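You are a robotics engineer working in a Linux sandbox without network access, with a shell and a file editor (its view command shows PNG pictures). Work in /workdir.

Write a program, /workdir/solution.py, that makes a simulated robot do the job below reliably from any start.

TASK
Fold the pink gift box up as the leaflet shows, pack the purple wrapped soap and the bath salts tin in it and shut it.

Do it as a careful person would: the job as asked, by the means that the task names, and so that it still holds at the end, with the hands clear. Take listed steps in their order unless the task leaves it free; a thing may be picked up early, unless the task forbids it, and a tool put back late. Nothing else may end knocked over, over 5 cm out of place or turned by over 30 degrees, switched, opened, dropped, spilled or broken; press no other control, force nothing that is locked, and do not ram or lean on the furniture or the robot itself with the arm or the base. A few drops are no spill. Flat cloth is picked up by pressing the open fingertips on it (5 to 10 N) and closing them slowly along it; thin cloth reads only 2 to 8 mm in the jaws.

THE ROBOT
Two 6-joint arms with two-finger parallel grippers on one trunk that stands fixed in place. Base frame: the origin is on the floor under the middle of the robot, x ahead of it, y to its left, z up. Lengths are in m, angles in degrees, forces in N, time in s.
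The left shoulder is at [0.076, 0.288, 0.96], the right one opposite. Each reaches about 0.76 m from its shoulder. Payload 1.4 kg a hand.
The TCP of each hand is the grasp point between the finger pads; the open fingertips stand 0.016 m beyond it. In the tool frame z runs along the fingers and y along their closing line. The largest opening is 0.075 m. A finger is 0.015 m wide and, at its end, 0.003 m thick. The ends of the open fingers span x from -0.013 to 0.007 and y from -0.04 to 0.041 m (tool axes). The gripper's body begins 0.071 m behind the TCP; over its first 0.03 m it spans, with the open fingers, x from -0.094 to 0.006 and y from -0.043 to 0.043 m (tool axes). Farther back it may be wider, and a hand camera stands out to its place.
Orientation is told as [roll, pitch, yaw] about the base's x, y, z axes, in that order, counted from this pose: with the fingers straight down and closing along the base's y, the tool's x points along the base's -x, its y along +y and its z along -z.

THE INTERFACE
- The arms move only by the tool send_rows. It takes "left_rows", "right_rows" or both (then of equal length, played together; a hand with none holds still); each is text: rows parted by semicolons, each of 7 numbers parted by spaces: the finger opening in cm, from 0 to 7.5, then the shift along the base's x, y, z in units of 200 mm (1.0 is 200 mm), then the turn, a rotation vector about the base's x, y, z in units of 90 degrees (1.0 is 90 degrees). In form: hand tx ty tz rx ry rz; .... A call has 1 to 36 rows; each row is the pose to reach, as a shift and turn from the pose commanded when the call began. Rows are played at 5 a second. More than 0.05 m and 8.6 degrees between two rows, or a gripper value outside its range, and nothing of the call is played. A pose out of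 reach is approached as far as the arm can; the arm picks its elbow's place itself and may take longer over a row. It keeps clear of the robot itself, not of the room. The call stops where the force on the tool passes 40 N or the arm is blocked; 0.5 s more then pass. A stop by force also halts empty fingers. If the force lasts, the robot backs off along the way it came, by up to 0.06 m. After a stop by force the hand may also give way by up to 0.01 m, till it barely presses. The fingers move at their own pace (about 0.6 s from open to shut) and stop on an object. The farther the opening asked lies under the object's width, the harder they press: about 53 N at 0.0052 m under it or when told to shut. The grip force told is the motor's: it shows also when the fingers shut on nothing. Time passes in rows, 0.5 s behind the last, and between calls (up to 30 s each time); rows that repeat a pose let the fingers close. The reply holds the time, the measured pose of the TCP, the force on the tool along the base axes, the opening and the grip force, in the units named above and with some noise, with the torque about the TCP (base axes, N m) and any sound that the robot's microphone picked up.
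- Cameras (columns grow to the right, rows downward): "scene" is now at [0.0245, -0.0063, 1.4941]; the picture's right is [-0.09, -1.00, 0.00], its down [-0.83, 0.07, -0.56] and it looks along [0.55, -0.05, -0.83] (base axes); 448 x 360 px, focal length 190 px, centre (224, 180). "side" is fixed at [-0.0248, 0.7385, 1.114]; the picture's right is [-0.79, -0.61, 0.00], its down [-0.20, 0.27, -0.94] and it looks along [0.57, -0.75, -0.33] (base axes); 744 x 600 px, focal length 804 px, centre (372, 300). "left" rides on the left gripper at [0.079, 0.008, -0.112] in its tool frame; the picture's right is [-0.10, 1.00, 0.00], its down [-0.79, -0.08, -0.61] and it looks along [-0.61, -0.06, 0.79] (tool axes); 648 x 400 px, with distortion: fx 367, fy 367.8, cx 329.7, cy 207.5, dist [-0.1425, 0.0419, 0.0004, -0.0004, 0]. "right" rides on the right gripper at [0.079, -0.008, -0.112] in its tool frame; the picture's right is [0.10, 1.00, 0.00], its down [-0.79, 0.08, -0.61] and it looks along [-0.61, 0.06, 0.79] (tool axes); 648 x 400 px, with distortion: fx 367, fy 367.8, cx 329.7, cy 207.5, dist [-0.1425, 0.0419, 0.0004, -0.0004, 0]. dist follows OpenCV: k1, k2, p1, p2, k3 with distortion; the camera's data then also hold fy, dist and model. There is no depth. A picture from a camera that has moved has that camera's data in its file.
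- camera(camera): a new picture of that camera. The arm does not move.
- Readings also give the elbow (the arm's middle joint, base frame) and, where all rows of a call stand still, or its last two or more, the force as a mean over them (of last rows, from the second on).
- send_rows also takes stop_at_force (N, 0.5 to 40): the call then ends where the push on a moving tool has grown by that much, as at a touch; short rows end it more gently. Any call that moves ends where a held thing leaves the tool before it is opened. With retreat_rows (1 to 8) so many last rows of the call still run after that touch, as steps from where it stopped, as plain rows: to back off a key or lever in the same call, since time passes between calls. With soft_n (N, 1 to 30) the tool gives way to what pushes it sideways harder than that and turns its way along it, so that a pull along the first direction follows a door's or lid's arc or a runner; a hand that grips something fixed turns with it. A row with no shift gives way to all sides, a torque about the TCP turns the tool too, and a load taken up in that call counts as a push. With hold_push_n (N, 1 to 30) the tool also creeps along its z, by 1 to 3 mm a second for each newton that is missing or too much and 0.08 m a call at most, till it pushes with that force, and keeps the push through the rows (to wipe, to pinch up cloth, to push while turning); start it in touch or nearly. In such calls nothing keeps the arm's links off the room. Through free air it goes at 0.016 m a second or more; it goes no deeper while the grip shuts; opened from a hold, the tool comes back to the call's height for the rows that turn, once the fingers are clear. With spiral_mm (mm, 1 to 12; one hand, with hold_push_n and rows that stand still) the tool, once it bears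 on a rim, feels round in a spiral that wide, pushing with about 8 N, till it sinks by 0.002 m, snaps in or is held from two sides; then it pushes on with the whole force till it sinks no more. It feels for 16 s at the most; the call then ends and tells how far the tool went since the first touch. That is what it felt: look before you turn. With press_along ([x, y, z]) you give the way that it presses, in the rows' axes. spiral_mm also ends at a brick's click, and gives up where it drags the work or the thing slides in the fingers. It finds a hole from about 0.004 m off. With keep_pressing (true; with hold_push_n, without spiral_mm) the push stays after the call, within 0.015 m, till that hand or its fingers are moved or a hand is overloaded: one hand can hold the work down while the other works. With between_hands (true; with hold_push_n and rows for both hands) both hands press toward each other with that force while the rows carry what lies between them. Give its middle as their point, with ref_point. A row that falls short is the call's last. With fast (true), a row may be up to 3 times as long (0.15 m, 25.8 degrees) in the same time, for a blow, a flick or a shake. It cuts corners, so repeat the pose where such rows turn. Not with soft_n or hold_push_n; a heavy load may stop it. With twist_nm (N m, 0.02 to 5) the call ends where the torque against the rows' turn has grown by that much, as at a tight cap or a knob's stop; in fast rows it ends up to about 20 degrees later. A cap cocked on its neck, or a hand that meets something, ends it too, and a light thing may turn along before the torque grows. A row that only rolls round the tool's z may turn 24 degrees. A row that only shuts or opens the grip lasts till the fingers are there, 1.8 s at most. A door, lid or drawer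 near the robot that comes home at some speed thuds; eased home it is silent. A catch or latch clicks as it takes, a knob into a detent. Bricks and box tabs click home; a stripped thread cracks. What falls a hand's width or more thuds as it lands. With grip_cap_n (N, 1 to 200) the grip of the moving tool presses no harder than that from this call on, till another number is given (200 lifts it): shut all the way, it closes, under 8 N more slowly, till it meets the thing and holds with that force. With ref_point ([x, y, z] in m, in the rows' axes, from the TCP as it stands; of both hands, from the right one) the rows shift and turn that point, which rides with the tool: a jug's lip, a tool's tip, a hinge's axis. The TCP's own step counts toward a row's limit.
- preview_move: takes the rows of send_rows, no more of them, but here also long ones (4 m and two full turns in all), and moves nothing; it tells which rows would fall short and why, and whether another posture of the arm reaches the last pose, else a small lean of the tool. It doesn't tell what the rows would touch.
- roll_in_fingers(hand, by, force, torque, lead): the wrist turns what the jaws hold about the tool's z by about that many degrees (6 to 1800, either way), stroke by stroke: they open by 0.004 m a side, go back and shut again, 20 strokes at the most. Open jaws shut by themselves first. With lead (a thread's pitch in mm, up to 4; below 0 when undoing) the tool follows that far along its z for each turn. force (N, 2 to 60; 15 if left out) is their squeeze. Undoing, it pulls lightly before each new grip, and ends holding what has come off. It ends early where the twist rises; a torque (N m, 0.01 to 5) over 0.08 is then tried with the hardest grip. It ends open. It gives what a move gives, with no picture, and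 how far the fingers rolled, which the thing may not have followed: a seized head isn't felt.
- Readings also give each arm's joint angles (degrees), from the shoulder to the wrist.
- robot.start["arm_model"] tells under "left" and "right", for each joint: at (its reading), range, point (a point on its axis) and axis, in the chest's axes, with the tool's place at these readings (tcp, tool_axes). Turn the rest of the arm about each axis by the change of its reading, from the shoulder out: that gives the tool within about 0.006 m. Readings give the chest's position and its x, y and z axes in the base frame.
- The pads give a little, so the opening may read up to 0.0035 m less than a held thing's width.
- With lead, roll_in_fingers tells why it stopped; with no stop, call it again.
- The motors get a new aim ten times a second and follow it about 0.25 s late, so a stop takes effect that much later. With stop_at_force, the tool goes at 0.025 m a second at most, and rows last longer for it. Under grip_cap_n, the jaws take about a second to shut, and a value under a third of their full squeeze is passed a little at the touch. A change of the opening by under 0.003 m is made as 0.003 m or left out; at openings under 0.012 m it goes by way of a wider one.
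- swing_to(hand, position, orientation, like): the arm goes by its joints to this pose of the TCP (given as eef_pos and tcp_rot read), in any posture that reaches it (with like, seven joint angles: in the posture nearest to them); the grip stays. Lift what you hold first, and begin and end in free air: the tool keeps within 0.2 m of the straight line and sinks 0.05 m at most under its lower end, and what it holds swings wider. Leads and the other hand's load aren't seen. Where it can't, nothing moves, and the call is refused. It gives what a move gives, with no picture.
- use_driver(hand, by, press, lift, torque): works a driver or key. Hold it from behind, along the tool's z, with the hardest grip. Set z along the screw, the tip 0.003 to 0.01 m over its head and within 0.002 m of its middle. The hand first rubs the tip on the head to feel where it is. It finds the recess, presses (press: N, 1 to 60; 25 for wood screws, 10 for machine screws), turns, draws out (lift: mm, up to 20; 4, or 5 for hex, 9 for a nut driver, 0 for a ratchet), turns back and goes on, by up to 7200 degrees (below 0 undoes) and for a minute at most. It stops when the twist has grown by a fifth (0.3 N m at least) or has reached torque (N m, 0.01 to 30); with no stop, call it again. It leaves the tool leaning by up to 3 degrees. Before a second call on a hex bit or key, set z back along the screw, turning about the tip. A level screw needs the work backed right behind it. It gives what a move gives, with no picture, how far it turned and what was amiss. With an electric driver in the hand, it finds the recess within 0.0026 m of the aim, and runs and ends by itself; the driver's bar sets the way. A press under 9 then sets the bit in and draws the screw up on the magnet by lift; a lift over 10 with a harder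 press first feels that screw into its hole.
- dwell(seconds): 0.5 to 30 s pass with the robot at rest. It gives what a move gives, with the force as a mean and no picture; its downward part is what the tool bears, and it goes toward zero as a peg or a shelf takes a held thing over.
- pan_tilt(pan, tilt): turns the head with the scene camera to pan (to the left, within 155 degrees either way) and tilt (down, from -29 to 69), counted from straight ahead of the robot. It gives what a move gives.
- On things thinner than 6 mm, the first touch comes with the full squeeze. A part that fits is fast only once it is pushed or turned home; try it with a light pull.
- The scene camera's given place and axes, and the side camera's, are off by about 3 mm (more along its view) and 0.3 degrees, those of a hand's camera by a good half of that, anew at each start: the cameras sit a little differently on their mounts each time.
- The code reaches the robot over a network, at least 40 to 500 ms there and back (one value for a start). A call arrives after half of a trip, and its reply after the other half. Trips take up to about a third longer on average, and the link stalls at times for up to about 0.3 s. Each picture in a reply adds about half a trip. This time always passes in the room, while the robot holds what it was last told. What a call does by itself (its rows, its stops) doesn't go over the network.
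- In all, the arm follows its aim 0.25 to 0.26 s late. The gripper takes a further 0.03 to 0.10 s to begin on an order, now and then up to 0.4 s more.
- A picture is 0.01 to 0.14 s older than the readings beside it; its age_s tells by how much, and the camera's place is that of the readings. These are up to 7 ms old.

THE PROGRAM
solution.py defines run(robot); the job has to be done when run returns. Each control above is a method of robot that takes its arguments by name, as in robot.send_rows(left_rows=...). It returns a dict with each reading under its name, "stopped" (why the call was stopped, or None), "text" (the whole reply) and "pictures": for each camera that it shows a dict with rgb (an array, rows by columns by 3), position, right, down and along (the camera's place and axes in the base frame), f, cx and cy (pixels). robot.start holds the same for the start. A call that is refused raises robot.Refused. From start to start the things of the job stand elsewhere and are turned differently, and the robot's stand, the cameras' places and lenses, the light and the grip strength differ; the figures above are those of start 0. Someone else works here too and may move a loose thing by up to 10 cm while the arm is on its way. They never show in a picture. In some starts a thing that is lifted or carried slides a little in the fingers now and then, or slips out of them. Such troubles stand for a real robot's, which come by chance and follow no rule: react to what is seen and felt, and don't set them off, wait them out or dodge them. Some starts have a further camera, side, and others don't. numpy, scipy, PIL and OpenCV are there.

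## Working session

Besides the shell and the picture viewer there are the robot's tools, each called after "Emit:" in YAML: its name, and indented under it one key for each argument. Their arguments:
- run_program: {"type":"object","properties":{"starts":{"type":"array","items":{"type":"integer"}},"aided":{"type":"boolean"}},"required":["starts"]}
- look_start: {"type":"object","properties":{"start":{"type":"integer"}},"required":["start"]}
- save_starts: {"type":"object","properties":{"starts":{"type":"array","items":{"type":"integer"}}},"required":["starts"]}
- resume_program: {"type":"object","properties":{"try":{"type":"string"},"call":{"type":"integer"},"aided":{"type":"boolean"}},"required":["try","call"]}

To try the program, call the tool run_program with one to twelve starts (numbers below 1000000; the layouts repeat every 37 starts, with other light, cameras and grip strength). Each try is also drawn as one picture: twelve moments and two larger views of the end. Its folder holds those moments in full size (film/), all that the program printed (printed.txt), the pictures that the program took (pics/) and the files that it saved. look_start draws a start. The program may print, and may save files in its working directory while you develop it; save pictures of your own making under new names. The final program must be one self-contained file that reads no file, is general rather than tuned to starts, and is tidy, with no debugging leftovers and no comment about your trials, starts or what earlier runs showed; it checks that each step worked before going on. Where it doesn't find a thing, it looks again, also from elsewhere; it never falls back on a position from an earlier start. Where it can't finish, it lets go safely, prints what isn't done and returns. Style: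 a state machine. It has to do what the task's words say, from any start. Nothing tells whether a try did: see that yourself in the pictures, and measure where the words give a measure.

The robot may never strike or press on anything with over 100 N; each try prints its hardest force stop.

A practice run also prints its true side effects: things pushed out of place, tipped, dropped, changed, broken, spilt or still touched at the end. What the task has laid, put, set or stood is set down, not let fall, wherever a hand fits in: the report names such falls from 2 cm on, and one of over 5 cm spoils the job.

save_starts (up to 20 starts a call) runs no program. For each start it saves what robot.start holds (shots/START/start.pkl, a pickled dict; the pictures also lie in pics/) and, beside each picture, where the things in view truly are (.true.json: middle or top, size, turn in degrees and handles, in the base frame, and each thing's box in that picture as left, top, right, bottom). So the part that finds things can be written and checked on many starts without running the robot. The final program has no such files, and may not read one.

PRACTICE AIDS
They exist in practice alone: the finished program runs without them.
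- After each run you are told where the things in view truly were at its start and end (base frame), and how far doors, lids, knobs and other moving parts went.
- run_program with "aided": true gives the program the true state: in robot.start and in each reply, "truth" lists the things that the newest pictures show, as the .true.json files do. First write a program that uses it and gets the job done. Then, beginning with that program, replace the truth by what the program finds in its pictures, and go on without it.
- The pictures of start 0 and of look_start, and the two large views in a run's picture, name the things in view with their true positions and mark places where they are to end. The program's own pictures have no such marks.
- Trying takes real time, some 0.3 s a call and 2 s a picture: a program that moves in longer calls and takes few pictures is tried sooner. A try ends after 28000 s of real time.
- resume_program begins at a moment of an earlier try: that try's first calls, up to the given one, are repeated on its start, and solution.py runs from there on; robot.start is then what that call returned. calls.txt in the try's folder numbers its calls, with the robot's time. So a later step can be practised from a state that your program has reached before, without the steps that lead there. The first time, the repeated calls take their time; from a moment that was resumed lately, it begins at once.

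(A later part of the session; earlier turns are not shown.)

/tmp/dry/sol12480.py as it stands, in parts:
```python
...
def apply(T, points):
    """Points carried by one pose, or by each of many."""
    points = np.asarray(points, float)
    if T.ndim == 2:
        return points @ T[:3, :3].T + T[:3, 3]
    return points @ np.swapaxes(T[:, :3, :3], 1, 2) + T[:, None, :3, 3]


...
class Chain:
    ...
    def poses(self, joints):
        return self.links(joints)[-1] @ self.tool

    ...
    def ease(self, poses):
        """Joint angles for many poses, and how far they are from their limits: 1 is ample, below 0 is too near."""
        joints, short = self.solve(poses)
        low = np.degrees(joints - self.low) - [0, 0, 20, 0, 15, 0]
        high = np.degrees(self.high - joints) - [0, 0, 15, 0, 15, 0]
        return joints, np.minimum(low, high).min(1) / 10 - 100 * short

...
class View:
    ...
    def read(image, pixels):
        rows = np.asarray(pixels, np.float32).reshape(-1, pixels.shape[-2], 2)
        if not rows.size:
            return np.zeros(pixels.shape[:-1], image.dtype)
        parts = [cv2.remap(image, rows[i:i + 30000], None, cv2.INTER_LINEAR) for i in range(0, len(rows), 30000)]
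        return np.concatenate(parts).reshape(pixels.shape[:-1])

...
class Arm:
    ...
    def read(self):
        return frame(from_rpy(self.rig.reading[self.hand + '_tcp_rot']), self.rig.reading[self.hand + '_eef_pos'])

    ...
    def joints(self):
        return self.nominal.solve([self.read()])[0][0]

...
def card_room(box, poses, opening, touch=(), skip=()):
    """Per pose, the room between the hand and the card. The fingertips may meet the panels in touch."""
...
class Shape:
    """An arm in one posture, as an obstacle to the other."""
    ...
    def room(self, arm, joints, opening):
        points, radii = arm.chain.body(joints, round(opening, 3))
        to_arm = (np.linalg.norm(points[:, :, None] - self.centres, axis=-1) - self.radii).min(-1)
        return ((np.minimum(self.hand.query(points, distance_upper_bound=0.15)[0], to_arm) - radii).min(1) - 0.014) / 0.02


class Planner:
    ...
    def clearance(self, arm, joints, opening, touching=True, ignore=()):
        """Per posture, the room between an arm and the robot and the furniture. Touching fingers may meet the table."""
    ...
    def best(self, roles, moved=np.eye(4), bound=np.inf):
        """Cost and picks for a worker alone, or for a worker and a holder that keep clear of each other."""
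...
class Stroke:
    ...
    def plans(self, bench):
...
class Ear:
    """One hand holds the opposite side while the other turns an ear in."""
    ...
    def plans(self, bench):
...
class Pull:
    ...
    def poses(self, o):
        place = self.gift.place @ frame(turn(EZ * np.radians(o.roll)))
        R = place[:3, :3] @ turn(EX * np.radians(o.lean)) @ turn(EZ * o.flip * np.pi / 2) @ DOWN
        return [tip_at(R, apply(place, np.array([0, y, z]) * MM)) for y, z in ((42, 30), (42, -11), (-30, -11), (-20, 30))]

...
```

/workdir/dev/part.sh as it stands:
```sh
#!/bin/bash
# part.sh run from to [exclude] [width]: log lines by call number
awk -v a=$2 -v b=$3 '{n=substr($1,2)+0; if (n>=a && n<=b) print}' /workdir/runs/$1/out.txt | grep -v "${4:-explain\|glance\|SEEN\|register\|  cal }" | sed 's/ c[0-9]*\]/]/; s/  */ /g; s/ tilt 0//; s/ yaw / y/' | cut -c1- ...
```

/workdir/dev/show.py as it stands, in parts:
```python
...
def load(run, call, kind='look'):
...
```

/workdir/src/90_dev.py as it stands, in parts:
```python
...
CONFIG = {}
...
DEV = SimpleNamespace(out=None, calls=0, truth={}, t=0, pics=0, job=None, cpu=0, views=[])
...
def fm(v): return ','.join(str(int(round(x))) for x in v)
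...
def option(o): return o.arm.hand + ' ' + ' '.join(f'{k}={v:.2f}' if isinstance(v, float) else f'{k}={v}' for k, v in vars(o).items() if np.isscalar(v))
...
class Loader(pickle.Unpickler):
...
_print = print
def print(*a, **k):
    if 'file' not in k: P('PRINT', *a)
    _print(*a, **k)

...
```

View /workdir/runs/088_start0/film.png

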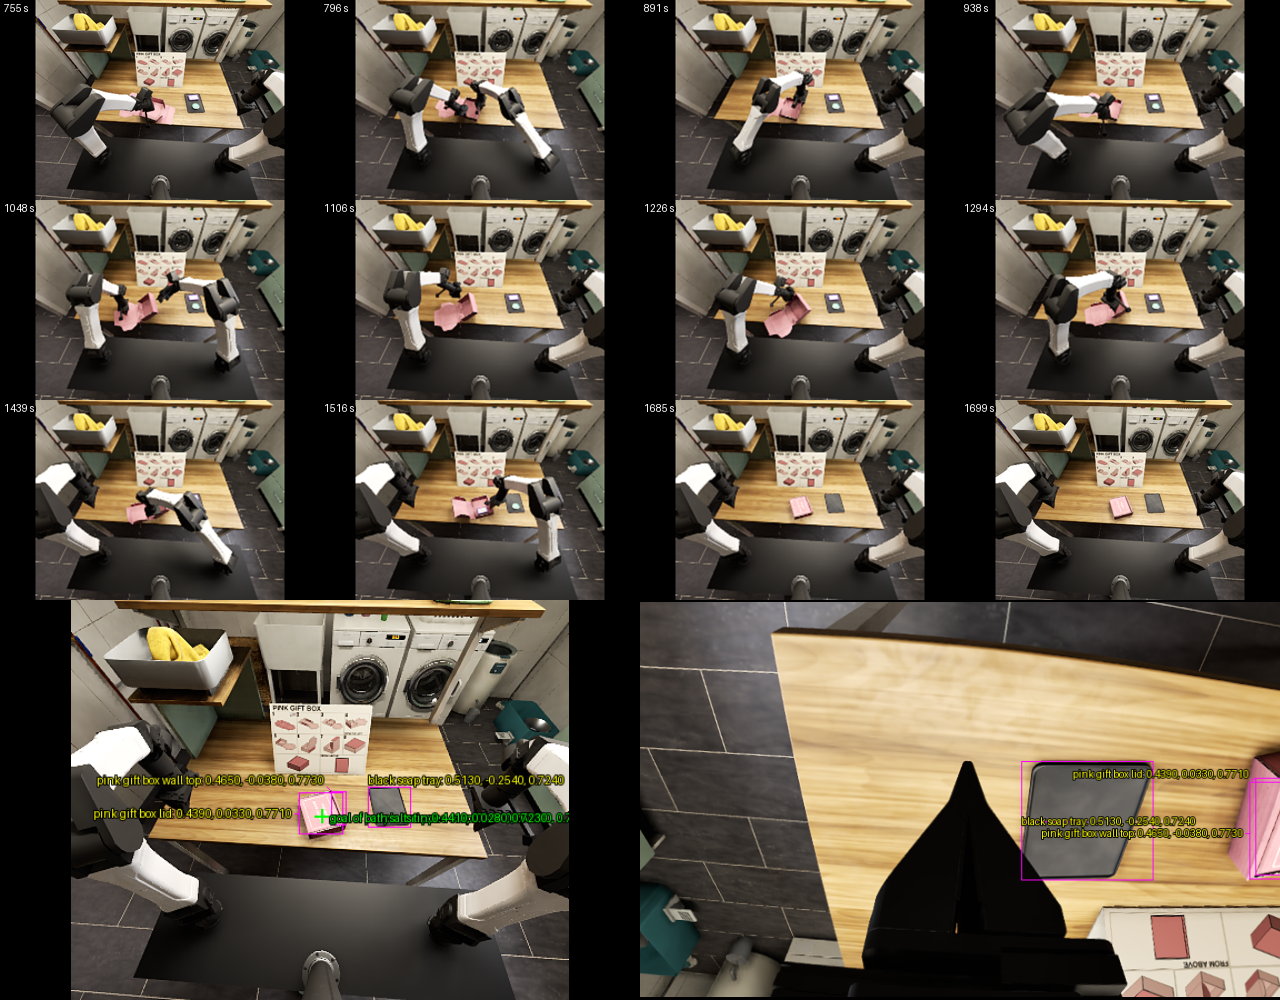

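```bash
cd /workdir; cat > dev/sum.sh <<'EOF'
#!/bin/bash
# sum.sh RUN [from] [to]: one line per step
awk -v a=${2:-0} -v b=${3:-9999} '{n=substr($1,2)+0; if (n>=a && n<=b) print}' /workdir/runs/$1/out.txt | grep "== \|TRUE\|PRINT\|CRASH\|FOUND\|heard\|stopped\|REFUSED" | sed 's/ c[0-9]*\]/]/; s/  */ /g; s/ tilt 0//; s/ yaw / y/; s/fold the //; s/== WORK//; s/=\([-0-9]*\)\.00/=\1/g; s/flip=/f/g; s/tilt=/t/g; s/cost=/c/g; s/side=//g; s/behind=[0-9.]* //; s/most=/m/; s/dip=/d/' | python3 -c "
import sys,re
old=[];line=''
for l in sys.stdin:
    l=l.strip()
    if ' TRUE ' in l:
        w=l.split()[3:]; line+=' => '+' '.join(x for x in w if x not in old); old=w
    else: print(line[:${4:-190}]); line=l
print(line)"
EOF
chmod +x dev/sum.sh; dev/sum.sh 088_start0; dev/sum.sh 089_start11
```

```text
[343 t0] == CARRY for back wall up left right side f-1 t0 y=0 c0 -> 419,102,721 y18.0 fw= => 423,98,722 y18.0 fw=89 wt=89 iw=90 rs=89 rfe=90 rbe=88 ls=89 lfe=90 lbe=88
[355 t987]  back wall up right c0.25 | left c0.04 => 417,115,768 tilt 41 bw=41 rbe=89 lbe=90
[371 t1053]  right wing left f-1 t0 y=0 d2.80 m28 c0.50 => 
[386 t1098] == CARRY for right wing left right side f-1 t-0.53 y=0 c0 -> 410,34,768 y33.1 base => 417,36,768 y33.0 40
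[397 t1127]  right wing left f-1 t0 y=0 d2.80 m28 c0.18 => 416,35,768 y34.0 bw=40 rw=19
[408 t1156]  right wing left f-1 t0 y=0 d0 m36 c0.21 => rw=43
[418 t1182]  right wing left f-1 t0 y=12 d0 m28 c0.20 => rw=93
[426 t1217] == CARRY for left wing left right side f-1 t-0.13 y=0 c0 -> 437,37,768 y19.2 base => 442,34,768 y20.0
[435 t1236]  left wing left f1 t0 y=12 d8 m20 c0.11 => lw=20
[446 t1266]  left wing left f1 t0 y=12 d0 m36 c0.18 => 445,34,768 y19.0 lw=40
[457 t1294]  left wing left f1 t0 y=0 d0 m28 c0.15 => 445,34,767 lw=90
[467 t1338]  flap left f-1 t0 y=0 d2.80 m28 c0.07 => 445,35,767 flap=22
[478 t1362]  flap left f-1 t0 y=24 d0 m36 c0.16 => flap=50
[487 t1385]  flap left f-1 t0 y=0 d0 m20 c0.02 => flap=62
[496 t1419]  stand the box on its base right left side f-1 t35 y=-0 c0.23 => 446,19,721
[512 t1460] FOUND purple wrapped soap 547,-253,743 -82 | true [('556,-250,734', -80.0)]
[516 t1466] FOUND bath salts tin 459,-259,744 0 | true [('470,-258,734', -84.0)]
[516 t1466]  pack the purple wrapped soap right roll=0 lean=0 cant=12 c1.06 hand=right half=-1 end=90 => 
[535 t1516] FOUND purple wrapped soap 409,10,743 -70 packed | true [('417,13,733', 110.0)]
[535 t1516]  pack the bath salts tin right roll=280 lean=-12 cant=0 c0.44 hand=right half=1 end=0 => 
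[552 t1560] FOUND bath salts tin 471,32,744 0 packed | true [('477,35,733', 16.0)]
[552 t1560]  shut the lid right c0.15 | left f-1 t0 y=0 c0.02 => 442,26,721 y20.0 bw=88 lid=94 flap=86 rbe=90 rw=92 ls=90 lw=89
[584 t1651] == finish => rs=90
[590 t1699] PRINT The box is folded, packed and shut.
 => 421,273,721 y-4.0
[21 t53]  left side left f1 t0 y=12 d8 m28 c0.12 => 421,273,722 ls=23
[32 t82]  left side left f-1 t0 y=12 d0 m36 c0.30 => 423,273,722 ls=40
[43 t108]  left side left f-1 t0 y=12 d0 m36 c0.13 => 424,273,722 ls=77
[54 t145] == CARRY for right side left left side f1 t-0 y=-0 c0 -> 414,274,721 y71.1 ls= => 423,270,722 y71.0
[64 t172]  right side left f-1 t0 y=12 d2.80 m28 c0.25 => rs=17
[75 t199]  right side left f-1 t0 y=12 d2.80 m36 c0.28 => 422,267,722 rs=32
[86 t227]  right side left f-1 t0 y=12 d0 m44 c0.27 => 422,266,722 rs=77
[96 t268]  left back ear right f-1 t115 y=3 c0.62 | left right side f-1 t0 y=20 c0
[116 t325] == CARRY for left back ear left right side f-1 t0 y=0 c0 -> 453,228,721 y70.7 rs= => 463,227,722 rs=76
[125 t346]  left back ear right f-1 t105 y=3 c0.38 | left right side f-1 t0 y=20 c0.01 => 464,225,722 rs=75 ls=78 lbe=88
[143 t402] == CARRY for left front ear left left side f1 t-0 y=-0 c0 -> 436,146,721 y55.5 rs= => 445,147,722 y56.0 ls=77
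[153 t430]  left front ear right f1 t-95 y=-3 c0.13 | left right side f-1 t0 y=20 c0.02 => 445,146,722 rs=76 ls=76 lfe=65
[170 t483] == CARRY for right front ear left right side f-1 t0 y=0 c0 -> 456,146,721 y100.1 rs => 463,143,722 y100.0
[180 t509]  right front ear left f-1 t95 y=3 c0.10 | right left side f1 t-20 y=-20 c0.10 => 464,144,722 rfe=65
[199 t566] == CARRY for right back ear left right side f-1 t0 y=0 c0 -> 418,227,721 y40.1 rs= => 427,226,722 y40.0 rs=75
[210 t598]  right back ear left f-1 t-85 y=-3 c0.04 | right left side f1 t-0 y=25 c0.04 => 433,225,722 rbe=87
[229 t654] == CARRY for roll the front wall in left left side f1 t-0 y=-0 c0 -> 384,149,721 y-34.3 rs => 393,145,722 y-35.0
[240 t693]  roll the front wall in right f1 t15 y=15 c0.35 | left left side f-1 t-20 y=-20 c0.11 => 397,148,722 y-33.0 fw=90 wt=76 iw=103 rs=88 rfe=90 ls=92 lfe=90 lbe=86
[270 t760]  click the front wall home left f1 t0 y=0 c0.04
[288 t805] ['heard: click, click'] => 398,148,722 wt=94 iw=85 rs=90 ls=91
[297 t824] == CARRY for back wall up left left side f1 t-0 y=-0 c0 -> 449,110,721 y27.1 fw= => 458,107,722 y27.0
[308 t858]  back wall up right c0.26 | left c0.04 => 449,124,771 tilt 43 bw=43 rbe=88 lbe=90
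[324 t924]  left wing left f1 t0 y=12 d8 m20 c0.16 => 449,124,770 lw=22
[336 t962]  left wing left f1 t0 y=12 d0 m36 c0.21 => 450,124,770 lw=51
[347 t993]  left wing left f1 t0 y=0 d0 m28 c0.19 => 451,124,770 42 bw=42 lw=98
[357 t1033]  right wing left f-1 t0 y=0 d2.80 m28 c0.46 => rw=4
[373 t1068]  right wing left f-1 t0 y=0 d2.80 m28 c0.47 => 451,123,769 rw=6
[384 t1093]  right wing left f-1 t0 y=0 d2.80 m28 c0.45 => 450,121,769 y28.0 rw=22
[395 t1114] == CARRY for right wing left right side f-1 t-0.09 y=0 c0 -> 534,108,768 y88.4 bas => 538,104,769 y88.0 41 bw=41
[405 t1141]  right wing left f-1 t0 y=0 d0 m36 c0.10 => rbe=87 rw=50
[415 t1168]  right wing left f-1 t0 y=0 d0 m28 c0.13 => rw=96
[423 t1202]  flap left f1 t-15 y=-24 d8 m20 c0.24 => flap=22 ls=90
[434 t1231]  flap left f1 t-15 y=0 d8 m28 c0.21 => flap=53
[445 t1260] == CARRY for stand the box on its base right left side f1 t0.30 y=-0 c0 -> 492,139,768 y118.0 ba => 496,137,768 y119.0 40 iw=86 bw=40
[456 t1290]  stand the box on its base left right side f-1 t-15 y=0 c0.10 => 511,145,721 y118.0 flap=52
[471 t1325] FOUND purple wrapped soap 527,-164,743 70 | true [('547,-165,734', -109.0)]
[473 t1329] FOUND bath salts tin 452,-133,744 0 | true [('467,-132,734', -113.0)]
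[473 t1329] == CARRY for pack the bath salts tin left right side f-1 t0 y=0 c0 -> 483,146,721 y148.3 fw => 492,148,721 y149.0
[483 t1353]  pack the bath salts tin left roll=0 lean=-38 cant=0 c0.64 hand=left half=-1 end=180
[488 t1368] PRINT Setback: the bath salts tin is not where it was => 
[496 t1386] FOUND bath salts tin 449,-133,744 0 | true [('467,-132,734', -113.0)]
[496 t1386] == CARRY for pack the purple wrapped soap left right side f1 t0 y=0 c0 -> 405,111,721 y-166.0 f => 413,109,721 y-166.0
[509 t1419] == CARRY for pack the bath salts tin left left side f-1 t-0 y=-0 c0 -> 366,111,721 y-166.2 f => 375,111,722 bw=39
[521 t1445]  pack the purple wrapped soap right roll=0 lean=-12 cant=6 c1.75 hand=right half=1 end=-90 => 375,111,721
[545 t1515] FOUND purple wrapped soap 335,99,743 -78 packed | true [('346,101,733', -76.0)]
[545 t1515]  pack the bath salts tin right roll=100 lean=-38 cant=0 c1.21 hand=right half=-1 end=180 => 
[567 t1573] FOUND bath salts tin 403,112,744 0 packed | true [('414,113,733', 160.0)]
[567 t1573]  shut the lid left c0.18 | right f1 t0 y=0 c0.04 => 377,103,721 bw=88 lid=95 flap=85 rbe=90 lw=97
[601 t1669] == finish => 
[607 t1714] PRINT The box is folded, packed and shut.
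```

```bash
cd /workdir; dev/sum.sh 089_start3 0 9999 170; dev/sum.sh 089_start22 0 9999 170
```

```text
 => 397,243,721 y-148.0
[22 t63]  right side left f1 t0 y=12 d2.80 m28 c0.09 => 395,242,722 rs=18
[33 t93]  right side left f1 t0 y=12 d2.80 m36 c0.16 => 394,241,722 rs=37
[44 t123]  right side left f1 t0 y=-12 d0 m36 c0.07 => rs=78
[54 t165]  left side left f-1 t0 y=12 d2.80 m28 c0.46 => 394,240,722
[65 t195]  left side left f-1 t0 y=12 d2.80 m28 c0.47 => 391,238,722 y-147.0 ls=7
[76 t221]  left side left f-1 t0 y=12 d2.80 m36 c0.48 => 385,233,722 ls=21
[88 t251]  left side left f-1 t0 y=12 d0 m44 c0.48 => 376,225,722 y-146.0 rs=77 ls=36
[98 t283]  left side left f-1 t0 y=12 d0 m36 c0.34 => 373,223,722 ls=75
[108 t327]  left side left f-1 t0 y=12 d0 m20 c0.29 => 372,222,722 ls=77
[117 t364]  left front ear left f-1 t-85 y=-3 c0 | right right side f1 t20 y=20 c0.16
[134 t414]  left front ear left f-1 t-85 y=-3 c0 | right right side f1 t40 y=20 c0.44 => 373,224,722 y-147.0 rs=78 lfe=65
[153 t474] == CARRY for right front ear left left side f-1 t-0 y=-0 c0 -> 362,259,721 y152.7 rs => 372,265,722 y153.0
[163 t509]  right front ear left f-1 t85 y=3 c0 | right left side f1 t-40 y=-20 c0.22 => 374,267,722 rs=77 rfe=65
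[182 t571] == CARRY for left back ear left left side f1 t-0 y=-0 c0 -> 446,222,721 y78.9 rs= => 453,228,722 y79.0
[192 t610]  left back ear right f-1 t105 y=3 c0.36 | left right side f-1 t0 y=0 c0 => 454,227,722 rs=78 ls=78 lbe=89
[210 t673] == CARRY for right back ear left right side f-1 t0 y=0 c0 -> 405,263,721 y49.4 rs= => 417,266,722 y50.0 rs=79 ls=77
[221 t701]  right back ear left f-1 t-85 y=-3 c0.03 | right left side f1 t-0 y=25 c0.04 => 418,265,722 y51.0 rbe=87 ls=78
[241 t766] == CARRY for roll the front wall in left left side f1 t-0 y=-0 c0 -> 410,222,721 y20.9 rs= => 416,223,722 y20.0 lbe=88
[253 t801]  roll the front wall in right f1 t-30 y=-15 c0.41 | left right side f1 t0 y=20 c0.05 => 410,223,722 y19.0 fw=50 wt=52 iw=44 rs=78 rfe=78 ls=77 lfe=77
[284 t896]  roll the front wall in right f1 t-30 y=-15 c0.42 | left right side f1 t0 y=20 c0.04
[292 t941] PRINT Setback: the box is not as it was => 412,222,722 fw=48 rs=72 rfe=72 lfe=76
[295 t945]  roll the front wall in right f1 t-30 y=-15 c0.41 | left right side f1 t0 y=20 c0.10
[304 t967] PRINT Setback: the box is not as it was => 413,223,722 iw=43 rs=73
[307 t971]  roll the front wall in right f1 t-30 y=-15 c0.41 | left right side f1 t0 y=20 c0.07
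[326 t1016] stopped: stopped in row 2 (right hand): the held thing left the tool; the commanded pose is now the
[346 t1096] PRINT Setback: the box is lost
[348 t1114] stopped: stopped in row 12 (right hand): the held thing left the tool; the commanded pose is now th
[348 t1114] ['heard: thud']
[352 t1122] PRINT Setback: the table, the leaflet or the box is not to be seen
[354 t1125] PRINT Setback: the table, the leaflet or the box is not to be seen
[356 t1129] PRINT Setback: the table, the leaflet or the box is not to be seen
[358 t1132] PRINT Setback: the table, the leaflet or the box is not to be seen
[360 t1136] PRINT Setback: the table, the leaflet or the box is not to be seen
[362 t1140] PRINT Setback: the table, the leaflet or the box is not to be seen
[364 t1143] PRINT Setback: the table, the leaflet or the box is not to be seen
[364 t1143] PRINT Not done: roll the front wall in and all that follows.
 => 475,44,721 y29.0
[21 t58]  left side left f1 t0 y=-36 d2.80 m28 c0.27 => 474,43,722 ls=17
[31 t86]  left side left f1 t-15 y=-12 d0 m44 c0.48
[37 t103] stopped: stopped in row 12 (left hand): the held thing left the tool; the commanded pose is now the => 479,47,722 y28.0 ls=32
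[43 t118]  left side left f1 t-15 y=-36 d0 m44 c0.53 => ls=60
[54 t156]  left side left f1 t0 y=-36 d0 m20 c0.27 => 480,47,722 ls=76
[63 t195] == CARRY for right side left left side f1 t-0 y=-0 c0 -> 394,214,721 y58.4 ls= => 403,205,722 y57.0 ls=75
[73 t221]  right side left f-1 t0 y=12 d2.80 m28 c0.26 => 402,204,722
[84 t252]  right side left f-1 t0 y=12 d2.80 m28 c0.26 => 401,203,722 rs=4
[95 t282]  right side left f-1 t0 y=12 d2.80 m36 c0.28 => 400,200,722 rs=24
[106 t311]  right side left f-1 t0 y=12 d0 m44 c0.33 => 399,199,722 y58.0 rs=49
[116 t339]  right side left f-1 t0 y=12 d0 m28 c0.20 => 398,196,722 rs=76
[125 t378]  left front ear right f1 t-95 y=-3 c0.12 | left right side f-1 t0 y=20 c0
[144 t438]  left front ear right f1 t-95 y=-3 c0.11 | left right side f-1 t0 y=20 c0 => 396,192,722 lfe=66
[160 t491]  right back ear left f-1 t-115 y=-3 c0.74 | right left side f1 t-0 y=25 c0.04 => 401,193,722 y60.0 rs=61 rbe=77 ls=74
[179 t550]  right back ear left f-1 t-95 y=-3 c0.48 | right left side f1 t-0 y=25 c0.03 => 403,190,722 rbe=87
[197 t606] == CARRY for right front ear left right side f-1 t0 y=0 c0 -> 437,200,721 y120.3 rs => 443,189,722 y119.0 rs=62
[207 t638]  right front ear left f-1 t85 y=3 c0 | right left side f1 t-20 y=-20 c0.11 => 444,189,722 rs=63 rfe=66 ls=75
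[225 t699] == CARRY for left back ear left right side f-1 t0 y=0 c0 -> 458,239,721 y75.2 rs= => 464,232,722 y75.0 rs=64
[235 t734]  left back ear right f-1 t105 y=3 c0.31 | left right side f-1 t0 y=20 c0.05 => 466,234,722 rs=65 ls=76 lbe=88
[254 t796] == CARRY for roll the front wall in left left side f1 t-20 y=-0 c0.10 -> 419,81,721 y0.1 rs=66 => 427,73,722 y0.0
[265 t843]  roll the front wall in right f1 t0 y=0 c0.03 | left left side f1 t-40 y=-10 c0.30 => 428,76,722 fw=44 wt=48 iw=58 rs=78 rfe=75 ls=78 lfe=75
[306 t945]  roll the front wall in right f1 t0 y=0 c0.03 | left left side f1 t-40 y=-20 c0.26 => 428,79,722 y-1.0 fw=17 wt=79 iw=98 rs=68 rfe=85 lfe=92
[337 t1029]  roll the front wall in right f1 t0 y=0 c0.03 | left left side f1 t-40 y=-20 c0.26 => 426,82,722 y-2.0 fw=18 wt=77 iw=97 rs=62 rfe=86 ls=79 lfe=93
[368 t1105]  roll the front wall in right f1 t0 y=0 c0.04 | left left side f1 t-40 y=-10 c0.27 => 429,84,722 y-1.0 fw=17 rs=63 ls=80
[400 t1187] == give_up
[402 t1201] PRINT Not done: roll the front wall in and all that follows.
```

```bash
cd /workdir; dev/part.sh 089_start3 253 284 "explain\|register\|  cal \|sett" 140;  dev/part.sh 089_start22 265 306 "explain\|register\|  cal \|sett" 140; echo; dev/part.sh 089_start11 244 262 "explain\|register\|  cal \|sett" 140; grep -n "" solution.py | sed -n '1745,1775p' | cut -c1-110 | grep "go("
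```

```text
[253 t801] SEEN 409,218,721 y20.9 rs=80 rfe=66 rbe=87 ls=76 lfe=64 lbe=88
[253 t801] TRUE 416,223,722 y20.0 rs=79 rfe=65 rbe=87 ls=78 lfe=65 lbe=88
[253 t801] == WORK roll the front wall in right flip=1 tilt=-30 y=-15 cost=0.41 | left side=right side flip=1 tilt=0.00 y=20.00 cost=0.05
[255 t808] glance n 62/85 share 0.73 score 3574 missed [] view [-0. -0.1 -0.1 -0.1 -0.1 -0. ] box 0,0
[256 t811] take:463 l miss 0,-1,0 w28 F 0,1,1 
[257 t813] take:465 l miss 1,0,0 w2 F 1,1,2 417,223,721 y=21.0 rs=80
[258 t814] do:733 l miss 1,-1,0 w2 p 0,0,-2 F -7,0,3 417,222,722 rs=73
[260 t820] glance n 56/63 share 0.89 score 1477 missed [] view [ 0.6 -0.9 0.5 0.2 -0.2 -0.3] box 0,0
[261 t823] do:747 l miss 0,-2,0 w2 p 0,0,-2 F 3,0,1 418,223,733 t=9 bw=9
[262 t825] do:748 r miss -3,7,3 w0 F -4,-4,1 417,225,733
[263 t828] do:749 l miss 0,-4,2 w2 p 0,0,-10 F -1,2,10 416,227,729 y=20.0 t=5 fw=8 wt=4 iw=4 bw=2 rs=78
[264 t831] do:750 r miss 1,-6,-1 w0 p -1,2,1 F -3,-5,0 416,227,723 t=1 fw=71 wt=9 iw=8 rs=74 rfe=83 ls=69 lfe=82 bw=0
[265 t833] do:751 l miss 1,-4,2 w2 p 0,0,-10 F 3,2,9 fw=72 wt=8 iw=7 rs=90 rfe=88
[266 t837] do:752 r miss 1,2,-3 w55 p 0,0,-5 F -2,-4,5 415,227,721 t=0 fw=90 wt=64 iw=14 rs=89 rfe=90 ls=81 lfe=111
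[267 t838] do:756 r miss 0,1,-1 w55 p 0,0,-5 F 0,-3,5 wt=82 ls=89 lfe=106
[268 t840] do:756 r miss 1,0,-2 w51 p 0,0,-5 F 0,-2,6 wt=91 iw=21 ls=90 lfe=93
[269 t841] do:756 r miss 0,-2,-2 w43 p 0,0,-5 F 0,2,7 416,227,722 wt=94 iw=31 lfe=92
[270 t842] do:756 r miss 1,-4,-1 w32 p 0,0,-5 F 0,0,5 wt=95 iw=45 rs=90 lfe=91
[271 t844] do:761 r miss 1,-2,-6 w17 p 0,0,-4 F 2,2,8 416,227,721 wt=84 iw=80 rs=89 ls=89 lfe=90
[272 t846] do:762 r miss 0,-3,-7 w17 F -1,-3,6 wt=82 iw=82
[273 t848] let_:469 r miss -1,-5,-7 w30 F -2,-1,2 fw=88 wt=81 iw=69 lfe=89
[274 t849] let_:470 r miss -7,-1,-1 w30 F 0,0,0 416,226,721 fw=68 wt=58 iw=47 rfe=88 ls=84 lfe=86
[275 t851] let_:469 l miss 6,-2,5 w22 F -1,0,-1 414,226,722 iw=48 rs=84 rfe=86
[276 t853] let_:470 l miss 1,-2,2 w22 F -2,1,-3 fw=67
[284 t896] SEEN 403,221,721 y19.6 fw=68 wt=44 iw=62 rs=79 rfe=87 rbe=86 ls=84 lfe=66 lbe=88
[284 t896] TRUE 410,223,722 y19.0 fw=50 wt=52 iw=44 rs=78 rfe=78 rbe=87 ls=77 lfe=77 lbe=88
[284 t896] == WORK roll the front wall in right flip=1 tilt=-30 y=-15 cost=0.42 | left side=right side flip=1 tilt=0.00 y=20.00 cost=0.04
[265 t843] SEEN 417,81,721 y0.0 rs=66 rfe=62 rbe=86 ls=75 lfe=66 lbe=88
[265 t843] TRUE 427,73,722 y0.0 rs=65 rfe=66 rbe=87 ls=76 lfe=66 lbe=88
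[265 t843] == WORK roll the front wall in right flip=1 tilt=0 y=0 cost=0.03 | left side=left side flip=1 tilt=-40.00 y=-10.00 cost=0.30
[268 t856] glance n 61/68 share 0.90 score 2144 missed [] view [-2.7 1.2 1.1 0. -0.4 -0.3] box 2,-1
[269 t858] take:463 l miss -1,-1,2 w28 F -2,1,1 
[271 t861] take:465 l miss -1,1,0 w2 F 2,0,0 428,72,722
[272 t862] do:733 l miss 1,-1,1 w2 p 0,0,-2 F 0,0,2 425,73,721 ls=74
[274 t867] glance n 87/95 share 0.92 score 2472 missed [] view [ 1. -1.4 0.8 0.2 0. -0.4] box -1,1
[275 t870] do:747 l miss 2,-3,3 w2 p 0,0,-2 F 0,-1,4 424,75,732 t=9 bw=9
[276 t872] do:748 r miss 0,4,0 w0 F -2,-1,2 424,76,732
[277 t875] do:749 l miss 3,-4,2 w2 p 0,0,-10 F 1,2,7 425,76,724 t=2 fw=9 wt=4 iw=4 ls=76 bw=0
[278 t878] do:750 r miss 0,-5,-2 w0 p 0,2,1 F -4,-5,-2 425,76,723 t=1 fw=72 wt=8 iw=7 rfe=81 ls=75 lfe=84
[279 t880] do:751 l miss 2,-5,2 w2 p 0,0,-10 F -2,2,10 ls=91 lfe=89
[280 t884] do:752 r miss -1,-2,-3 w55 p 0,0,-5 F -4,-4,5 425,77,721 t=0 fw=90 wt=63 iw=15 rs=79 rfe=116 ls=90 lfe=90
[281 t886] do:756 r miss -1,-4,-3 w55 p 0,0,-5 F 0,0,4 wt=77 iw=14 rs=87 rfe=118
[282 t887] do:756 r miss -1,-6,-7 w51 p 0,0,-5 F 1,0,8 wt=84 iw=13 rs=92 rfe=116
[283 t888] do:756 r miss -1,-6,-6 w51 p 0,0,-8 F -1,-1,11 iw=14
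[284 t890] do:756 r miss -1,-6,-5 w51 p 0,0,-11 F -3,-4,12 rfe=115
[285 t891] do:756 r miss 0,-6,-4 w51 p 0,0,-14 F 2,1,17 iw=15
[286 t893] do:756 r miss 0,-6,-3 w51 p 0,0,-17 F 1,1,20 wt=83 iw=17 rfe=114
[287 t895] do:756 r miss -1,-9,-13 w45 p 0,0,-8 F 4,3,14 425,76,721 wt=82 iw=18 rfe=113
[288 t896] do:756 r miss -1,-8,-12 w45 p 0,0,-11 F -1,-1,15 iw=19
[289 t898] do:756 r miss -1,-8,-11 w45 p 0,0,-14 F -3,-2,17 wt=81 iw=21 rfe=112
[290 t899] do:756 r miss -1,-8,-10 w44 p 0,0,-17 F 0,-1,20 wt=79 iw=24 rfe=111
[291 t900] do:756 r miss -1,-8,-9 w44 p 0,0,-18 F -2,-3,20 wt=76 iw=29 rfe=110
[292 t902] do:756 r miss 2,3,21 w33 p 0,0,-8 F -2,-1,4 fw=89 wt=97 iw=61 rs=90 rfe=90
[293 t904] do:761 r miss 1,4,13 w9 p 0,0,-4 F 4,3,-1 425,77,722 y=1.0 fw=90 wt=70 iw=110 rs=88
[294 t906] do:762 r miss 1,4,12 w9 F 4,3,-3 
[295 t908] let_:469 r miss 2,2,13 w30 F -1,0,0 425,77,721 y=0.0 fw=89 iw=96
[296 t909] let_:470 r miss 1,4,1 w30 F 0,0,-2 fw=52 wt=49 iw=59 rs=81 rfe=81 lfe=87
[297 t911] let_:469 l miss 2,-4,4 w22 F -2,1,0 425,77,722 fw=51 wt=48 iw=58 rs=80 rfe=79 ls=80 lfe=79
[298 t913] let_:470 l miss -2,0,0 w22 F 0,0,-1 427,78,722
[306 t945] SEEN 421,81,721 y-0.2 fw=47 wt=53 iw=52 rs=78 rfe=65 rbe=86 ls=78 lfe=65 lbe=88
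[306 t945] TRUE 428,76,722 y0.0 fw=44 wt=48 iw=58 rs=78 rfe=75 rbe=87 ls=78 lfe=75 lbe=88
[306 t945] == WORK roll the front wall in right flip=1 tilt=0 y=0 cost=0.03 | left side=left side flip=1 tilt=-40.00 y=-20.00 cost=0.26

[245 t703] take:465 l miss -2,-1,-1 w2 F 0,1,0 394,145,722 ls=77
[246 t704] do:733 l miss -2,-1,0 w2 p 0,0,-2 F 2,-1,2 394,144,722 y=-34.0 ls=73
[248 t712] glance n 91/104 share 0.88 score 2686 missed [] view [ 1.3 1.6 0.9 0.2 -0.3 -0.1] box -1,-1
[249 t714] do:747 l miss 0,-2,0 w2 p 0,0,-2 F -4,-2,3 393,146,733 y=-35.0 t=9 bw=9
[250 t716] do:748 r miss 8,11,5 w0 F -3,-8,6 395,147,733 fw=-2
[251 t718] do:749 l miss -2,-4,1 w2 p 0,0,-10 F 2,3,7 395,148,731 y=-34.0 t=6 fw=6 wt=3 iw=3 bw=2 ls=79
[252 t722] do:750 r miss -3,-5,-3 w0 p 1,2,1 F -6,-5,0 396,148,726 y=-33.0 t=3 fw=74 wt=9 iw=8 rs=68 rfe=83 ls=76 lfe=85 bw=0
[253 t724] do:751 l miss -3,-4,1 w2 p 0,0,-10 F 0,3,10 396,148,724 t=2 fw=75 wt=8 iw=7 ls=91 lfe=89
[254 t727] do:752 r miss -2,2,-4 w55 p 0,0,-5 F -2,-2,6 397,149,721 t=0 fw=90 wt=65 iw=14 rs=81 rfe=113 ls=89 lfe=90
[255 t728] do:756 r miss -1,2,-2 w55 p 0,0,-5 F -3,-2,6 wt=84 iw=13 rs=90 rfe=107
[256 t729] do:756 r miss -3,0,2 w51 p 0,0,-5 F -1,1,4 wt=96 iw=20 rfe=92 ls=90
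[257 t731] do:756 r miss -7,-3,4 w43 p 0,0,-5 F 2,0,4 wt=97 iw=32 rfe=90
[258 t732] do:756 r miss -6,-1,4 w32 p 0,0,-5 F 2,2,3 397,148,721 iw=49
[259 t733] do:761 r miss -4,1,-3 w14 p 0,0,-4 F 2,1,4 397,149,721 wt=71 iw=100 rs=89
[260 t735] do:762 r miss -2,3,-4 w8 F 2,1,1 397,148,721 wt=73 iw=108 rs=88 ls=89
[261 t736] let_:469 r miss -3,2,-3 w30 F -2,-2,0 wt=75 iw=104
[262 t738] let_:470 r miss 2,2,2 w30 F 0,0,-2 wt=76 iw=103
1747:        other.go(box.bent({'base': 10}).frames['base'] @ inv(box.frames['base']) @ level, turn_step=3, ho
1748:        arm.go(*under, step=0.012)
1749:        other.go(level, Key(push=-10 * EZ), turn_step=3)
1750:        arm.go(*keys(self.up[:5]), step=0.008)
1751:        other.go(on_side(box.bent({holder.side: 89}), holder) @ inv(on_side(box, holder)) @ level, turn_s
1752:        arm.go(*keys(self.up[5:] + self.over[:6]), step=0.008, hold=1)
1756:                arm.go(*keys([(point, plane, opening, -1j * down)]), step=0.008, hold=1)
1761:        arm.go(*keys([(-10 + 16j, 90, 7, -4j)]), step=0.004)
1762:        arm.go(Key(opening=0.0, push=NONE), hold=4)
1763:        let_go(arm, 0.03)
1765:        let_go(other)
```

```bash
cd /workdir; dev/part.sh 089_start22 125 179 "explain\|register\|  cal \|sett\|SEEN" 130;  dev/sum.sh 089_start20 0 9999 150 | grep -v "CARRY" | cut -c1-150
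```

```text
[125 t378] TRUE 398,196,722 y58.0 rs=76 ls=75
[125 t378] == WORK fold the left front ear right flip=1 tilt=-95.00 y=-3.00 cost=0.12 | left side=right side flip=-1 tilt=0.00 y=2
[144 t438] == WORK fold the left front ear right flip=1 tilt=-95.00 y=-3.00 cost=0.11 | left side=right side flip=-1 tilt=0.00 y=2
[146 t442] glance n 57/67 share 0.85 score 3326 missed [] view [-0.7 0.2 -0.9 0.2 -0. -0.1] box 0,0
[147 t445] take:463 l miss 0,0,0 w28 F 0,0,2 
[148 t447] take:465 l miss 1,0,1 w2 F 0,1,2 397,195,722 y=57.0
[150 t454] glance n 44/55 share 0.80 score 2609 missed [] view [ 1.4 1.3 0.6 0. -0. -0. ] box -1,-1
[151 t456] take:463 r miss 1,0,0 w24 F -1,0,2 397,195,721
[152 t458] take:465 r miss 0,-1,0 w2 F -1,-1,2 
[153 t465] do:690 r miss 0,-2,-2 w2 F 3,4,0 397,193,722 y=58.0 ls=74 lfe=117
[155 t484] do:692 r miss -2,0,-2 w2 F 5,5,1 396,192,721 ls=75 lfe=66
[156 t486] let_:469 r miss -1,-1,-2 w20 F 0,0,0 
[157 t488] let_:470 r miss 1,1,2 w20 F 2,3,-1 
[158 t490] let_:469 l miss 2,2,1 w22 F -1,1,1 396,192,722
[159 t491] let_:470 l miss 2,0,1 w22 F 1,0,-2 
[160 t491] TRUE 396,192,722 y58.0 rs=76 ls=75 lfe=66
[160 t491] == WORK fold the right back ear left flip=-1 tilt=-115.00 y=-3.00 cost=0.74 | right side=left side flip=1 tilt=-0.00 y=
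[163 t500] glance n 63/65 share 0.97 score 3212 missed [] view [ 1.1 -0. -0.2 -0. -0. -0.3] box -1,0
[164 t502] take:463 r miss 0,2,-1 w28 F -1,-3,0 
[166 t505] take:465 r miss -1,-1,1 w2 F -1,-1,1 rs=75
[168 t510] glance n 47/61 share 0.77 score 3490 missed [] view [-1. -0.6 -0.4 0. -0.3 -0.2] box 1,0
[169 t513] take:463 l miss 1,-1,1 w25 F 0,1,1 395,193,722
[171 t516] take:465 l miss 2,-1,2 w2 F -2,0,1 395,192,722 rs=76
[172 t522] do:690 l miss 30,6,-1 w4 F -6,7,9 401,190,724 y=72.0 t=2 bw=2 rs=66 rbe=126 ls=70
[174 t544] do:692 l miss -4,-6,-5 w2 F -4,1,4 402,191,723 y=61.0 t=1 rs=59 rbe=84 ls=75 bw=0
[175 t545] let_:469 l miss -2,-1,-3 w20 F -2,-1,2 401,193,724 y=60.0 t=2 fw=2 rs=61 rbe=77 ls=74
[176 t547] let_:470 l miss 0,0,0 w20 F -3,-2,0 401,194,724
[177 t548] let_:469 r miss -6,-4,-1 w22 F 0,0,1 401,194,722 t=0 fw=0
[178 t550] let_:470 r miss 1,2,2 w22 F 1,2,0 401,193,722
[179 t550] TRUE 401,193,722 y60.0 rs=61 rbe=77 ls=74 lfe=66
[179 t550] == WORK fold the right back ear left flip=-1 tilt=-95.00 y=-3.00 cost=0.48 | right side=left side flip=1 tilt=-0.00 y=2
 => 552,210,721 y143.0
[22 t59]  right side left f-1 t15 y=-12 d2.80 m28 c0.32 => 551,210,722 rs=17
[34 t94]  right side left f-1 t15 y=-12 d2.80 m28 c0.50 => 550,212,722 rs=30
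[45 t127]  right side left f-1 t0 y=12 d0 m20 c0.64 => 553,210,722
[55 t159]  right side left f-1 t0 y=36 d0 m20 c0.65 => 555,208,722 rs=32
[65 t194]  right side left f-1 t0 y=36 d0 m20 c0.68 => 556,208,722 rs=61
[76 t228]  right side left f-1 t15 y=12 d0 m20 c0.30 => rs=80
[95 t295]  left side left f1 t0 y=-36 d2.80 m28 c0.24 => 536,289,722 y68.0 ls=6
[105 t324]  left side left f1 t0 y=-36 d2.80 m36 c0.31 => 536,288,722 ls=29
[115 t352]  left side left f1 t-15 y=-12 d0 m44 c0.51 => ls=48
[125 t384]  left side left f1 t0 y=-36 d0 m28 c0.25 => 537,290,722 ls=72
[134 t424]  left side left f1 t0 y=-36 d0 m20 c0.23 => 538,291,722 ls=78
[152 t487]  left front ear right f1 t-105 y=-3 c0.20 | left right side f-1 t20 y=20 c0.12
[171 t545]  left front ear right f1 t-105 y=-3 c0.20 | left right side f-1 t20 y=20 c0.12 => 522,132,722 rs=80 ls=76 lfe=65
[188 t603]  right back ear left f-1 t-85 y=-3 c0.46 | right left side f1 t-0 y=25 c0 => 523,135,722 y39.0 rs=79 rbe=87 ls=77
[205 t667]  left back ear right f-1 t105 y=3 c0.25 | left right side f-1 t20 y=20 c0.12 => 525,132,722 rs=80 ls=78 lbe=88
[236 t768]  right front ear left f-1 t105 y=3 c0.24 | right left side f1 t-20 y=-20 c0.10 => 527,97,722 y100.0 rfe=65
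[266 t864]  roll the front wall in right f1 t-30 y=-30 c0.52 | left right side f-1 t40 y=0 c0.22 => 506,182,722 fw=90 wt=76 iw=103 rs=88 rfe=90 ls=88 
[297 t960]  click the front wall home left f1 t-15 y=0 c0.34
[314 t1024] ['heard: click, click'] => wt=85 iw=94 rs=89 ls=89
[333 t1079]  back wall up right c0.25 | left c0.04 => 519,121,771 tilt 44 iw=95 bw=44 rbe=90 lbe=90
[358 t1186]  right wing left f-1 t0 y=0 d2.80 m28 c0.18 => 591,114,771 bw=43 rw=23
[369 t1216]  right wing left f-1 t0 y=-12 d0 m36 c0.26 => 591,112,770 y71.0 rw=48
[379 t1245]  right wing left f-1 t0 y=-12 d0 m28 c0.30 => rw=96
[405 t1324]  left wing left f1 t0 y=12 d8 m20 c0.07 => 595,122,770 bw=42 lw=20
[416 t1351]  left wing left f1 t0 y=12 d8 m28 c0.17 => 42 lw=48
[428 t1387]  left wing left f1 t-15 y=0 d0 m28 c0.25 => lw=95
[437 t1429]  flap left f-1 t0 y=24 d8 m20 c0.11 => 597,120,769 flap=19
[447 t1457]  flap left f-1 t0 y=24 d8 m20 c0.16 => flap=36
[457 t1482]  flap left f-1 t0 y=0 d0 m20 c0.03 => flap=64
[479 t1558]  stand the box on its base left left side f-1 t15 y=-0 c0.13 => 607,106,721 bw=41
[492 t1590] FOUND purple wrapped soap 636,-167,743 -82 | true [('643,-156,734', -78.0)]
[497 t1603] FOUND bath salts tin 548,-179,744 0 | true [('558,-168,734', -82.0)]
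[507 t1627]  pack the bath salts tin right roll=0 lean=-25 cant=0 c0.23 hand=right half=-1 end=0 => 
[529 t1684] FOUND bath salts tin 485,55,744 0 packed | true [('492,61,733', -72.0)]
[529 t1684]  draw the purple wrapped soap nearer right roll=0 f1 lean=40 c0.29 => 
[537 t1707] FOUND purple wrapped soap 565,-182,743 -83 | true [('577,-168,734', -81.0)]
[561 t1786]  pack the purple wrapped soap right roll=0 lean=-12 cant=12 c0.85 hand=right half=-1 end=90 => 
[580 t1838] FOUND purple wrapped soap 438,34,743 86 packed | true [('446,32,754', 86.0)]
[580 t1838]  shut the lid right c0.17 | left f-1 t0 y=0 c0.05 => 465,22,721 y-16.0 bw=52 lid=49 rbe=88 lbe=88
[622 t1983]  shut the lid right c0.16 | left f-1 t15 y=0 c0.10 => 466,28,721 y-15.0 bw=88 lid=94 flap=86 rs=90 rbe=91 rw=93 ls=90 lbe=91 lw=92
[657 t2091] == finish => 
[663 t2141] PRINT The box is folded, packed and shut.
```

```bash
cd /workdir; cat > dev/st.py <<'EOF'
"""helpers: load a saved state with the current sources"""
import glob, sys, os
text = '\n\n'.join(open(f).read() for f in sorted(glob.glob('/workdir/src/[1-9]*.py')))
exec(compile(text, 'all', 'exec'))
np.set_printoptions(precision=2, suppress=True, linewidth=200)
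def P(*a): _print(*a)
def state(run, call):
    DEV.robot = SimpleNamespace(start={})
    job, calls, truth = Loader(io.BytesIO(zlib.decompress(open(f'/workdir/runs/{run}/state_{call:04d}.bin', 'rb').read()))).load()
    DEV.job, DEV.truth = job, truth
    return job, job.bench
CONFIG['save'] = 0
EOF
cat > /tmp/a.py <<'EOF'
exec(open('/workdir/dev/st.py').read())
job, b = state('089_start22', 160)
roles = Ear('right back ear', 160).plans(b)[0]
cost, (w, h) = b.planner.best(roles)
_print(cost, option(w), option(h))
_print('joints', np.degrees(w.joints)); _print('range', np.degrees(w.arm.chain.low), np.degrees(w.arm.chain.high))
_print('ease', w.arm.chain.ease(w.poses)[1], 'clear', b.planner.clearance(w.arm, w.joints, 0.02), 'other', Shape(h.arm, h.joints[-1], 0.026).room(w.arm, w.joints, 0.02))
_print('card', card_room(b.box, w.poses, 0.02, (), ('right back ear', 'right side')))
EOF
export OMP_NUM_THREADS=1; python3 /tmp/a.py; grep -n "^17[0-4]" runs/089_start22/calls.txt | cut -c1-200; ls runs/089_start22 | grep -v "^my_\|^v_\|^state" 
```

```text
0.7729679116536883 left flip=-1 tilt=-115.00 y=-3.00 cost=0.74 right side=left side flip=1 tilt=-0.00 y=25.00 cost=0.04
joints [[  1.51  56.14  72.72  79.52  91.53 -31.17]
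 [  1.27  56.49  82.43  69.45  91.64 -31.38]
 [ -4.29  62.05  74.56  77.02  82.2   -7.2 ]
 [-10.11  61.84  76.96  75.36  72.17  17.13]
 [-15.21  56.07  88.74  64.35  63.09  44.13]
 [-18.39  46.6  105.92  45.35  57.18  76.27]
 [-18.13  36.03 123.97  21.95  57.68 114.1 ]]
range [-148.  -88.    2.  -88.    2. -118.] [173. 118. 175.  88. 178. 118.]
ease [0.85 1.86 1.1  1.26 2.36 4.02 0.39] clear [6.67 4.38 3.68 3.42 3.51 3.46 3.91] other [5.95 5.66 8.25 8.05 6.37 6.38 6.61]
card [7.67 2.76 2.93 3.48 3.63 2.73 2.91]
170:170 513.7 s send_rows
171:171 515.5 s send_rows
172:172 522.4 s send_rows
173:173 538.3 s dwell
174:174 543.5 s send_rows
calls.txt
film
film.png
out.txt
pics
printed.txt
solution.py
```

```bash
cd /workdir; for r in 086_start0 086_start7 086_start24 089_start3 089_start11 089_start20 089_start22; do awk '/== WORK/{w=$0; e=($0 ~ /ear /)} e && /(do:690|do:1[67][0-9][0-9])/ && /e=1[0-9][0-9]/{print w; print $0}' runs/$r/out.txt | sed 's/ c[0-9]*\]/]/; s/  */ /g; s/== WORK fold the//; s/\.00//g' | sed 's/|.*//' | paste - - | sed 's/\[[0-9]* t[0-9]*\]//2; s/tilt 0//; s/push 0,0,0//' | cut -c1-170 | grep "back ear"; done
```

```text
[189 t533]  left back ear right flip=-1 tilt=105 y=3 cost=0.31 	 do:1688 r miss -2,0,-1 w 2.0  F 2,3,0 439,214,722 yaw 76.0  rs=74 rfe=60 ls=80 lfe=59 lbe=159
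[226 t642]  right back ear left flip=-1 tilt=-85 y=-3 cost=0.04 	 do:1688 l miss 8,1,0 w 2.6  F -7,2,0 441,215,722 yaw 47.0 tilt 1 rs=74 rfe=60 rbe=150 ls=78 lfe=59 lbe=8
[156 t492]  right back ear left flip=1 tilt=-85 y=-3 cost=0.07 	 do:1688 l miss -2,0,-2 w 2.0  F 2,0,-1 482,123,722 yaw 123.0  rs=78 rfe=59 rbe=159 ls=78
[220 t680]  left back ear right flip=-1 tilt=95 y=3 cost=0.24 	 do:1688 r miss 0,0,0 w 2.0  F 4,4,-1 523,123,722 yaw 64.0  rs=76 rfe=59 rbe=88 ls=74 lfe=60 lbe=159
[236 t730]  right back ear left flip=-1 tilt=-95 y=-3 cost=0.16 	 do:1688 l miss 20,7,0 w 4.2  F -2,5,1 339,235,721 yaw 66.0  rs=77 rbe=134 ls=74 lfe=60
[254 t781]  right back ear left flip=-1 tilt=-95 y=-3 cost=0.20 	 do:1688 l miss 13,8,-1 w 3.2  F -2,3,2 343,235,722 yaw 65.0  rs=74 rbe=143 ls=74 lfe=60
[192 t610]  left back ear right flip=-1 tilt=105 y=3 cost=0.36 	 do:690 r miss 0,1,-2 w2 F 4,6,1 453,228,721 ls=79 lbe=159
[221 t701]  right back ear left flip=-1 tilt=-85 y=-3 cost=0.03 	 do:690 l miss 6,3,0 w2 F -4,2,1 417,265,722 y=51.0 t=1 rbe=153
[125 t346]  left back ear right flip=-1 tilt=105 y=3 cost=0.38 	 do:690 r miss -1,1,1 w2 F 4,5,-1 463,226,722 rs=75 lbe=157
[210 t598]  right back ear left flip=-1 tilt=-85 y=-3 cost=0.04 	 do:690 l miss 10,-4,-1 w3 F -8,2,0 431,226,722 y=41.0 t=1 rbe=148
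[188 t603]  right back ear left flip=-1 tilt=-85 y=-3 cost=0.46 	 do:690 l miss 1,-3,0 w2 F -7,0,1 523,135,722 rs=80 rbe=157
[205 t667]  left back ear right flip=-1 tilt=105 y=3 cost=0.25 	 do:690 r miss 0,0,0 w2 F 0,0,1 523,133,722 lbe=159
[160 t491]  right back ear left flip=-1 tilt=-115 y=-3 cost=0.74 	 do:690 l miss 30,6,-1 w4 F -6,7,9 401,190,724 y=72.0 t=2 bw=2 rs=66 rbe=126 ls=70
[179 t550]  right back ear left flip=-1 tilt=-95 y=-3 cost=0.48 	 do:690 l miss 8,4,-2 w2 F -2,3,1 401,190,722 y=61.0 rs=63 rbe=149 ls=73
[235 t734]  left back ear right flip=-1 tilt=105 y=3 cost=0.31 	 do:690 r miss -1,-2,-2 w2 F 3,4,0 464,234,722 lbe=159
```

```bash
cd /workdir; cat > /tmp/a.py <<'EOF'
exec(open('/workdir/dev/st.py').read())
for run, call, name, got in [('089_start3',221,'right',153),('089_start11',210,'right',148),('089_start20',188,'right',157),('089_start22',160,'right',126),('089_start22',179,'right',149),('086_start7',236,'right',134),('086_start7',254,'right',143),('086_start0',226,'right',150),('086_start7',156,'right',159),('089_start3',192,'left',159),('089_start11',125,'left',157)]:
    job, b = state(run, call)
    roles = Ear(name + ' back ear', 160).plans(b)[0]
    cost, (w, h) = b.planner.best(roles)
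    sh = Shape(h.arm, h.joints[-1], 0.026)
    _print(run, got, w.tilt, np.degrees(w.joints[-1]).round(), 'ease', w.arm.chain.ease(w.poses)[1][-1].round(1), 'other', sh.room(w.arm, w.joints, 0.02).min().round(1), 'holder', np.degrees(h.joints[-1]).round(), 'cam', fm(apply(w.poses[-1], [0.082, 0, -0.122]) * 1000), 'tip', fm(w.poses[-1][:3, 3] * 1000))
EOF
export OMP_NUM_THREADS=1; python3 /tmp/a.py
```

```text
089_start3 153 -85.0 [-14.  43.  96.  50.  89. 105.] ease 1.3 other 1.9 holder [51. 75. 34. 61. 88. 95.] cam 492,280,887 tip 432,343,768
089_start11 148 -85.0 [ -7.  51.  82.  59.  90. 108.] ease 1.0 other 2.2 holder [ 52.  59.  66.  40.  93. 100.] cam 510,234,887 tip 458,304,769
089_start20 157 -85.0 [  5.  78.  27.  84.  86. 113.] ease 0.4 other 2.2 holder [36. 61. 62. 45. 87. 85.] cam 604,124,887 tip 558,198,769
089_start22 126 -115.0 [-18.  36. 124.  22.  58. 114.] ease 0.4 other 5.7 holder [46. 52. 80. 33. 85. 79.] cam 432,299,910 tip 399,288,767
089_start22 149 -95.0 [-16.  46. 100.  53.  66. 114.] ease 0.4 other 6.1 holder [45. 54. 76. 35. 84. 75.] cam 488,300,893 tip 411,300,767Traceback (most recent call last):
  File "/tmp/a.py", line 3, in <module>
    job, b = state(run, call)
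             ~~~~~^^^^^^^^^^^
  File "<string>", line 9, in state
FileNotFoundError: [Errno 2] No such file or directory: '/workdir/runs/086_start7/state_0236.bin'
```

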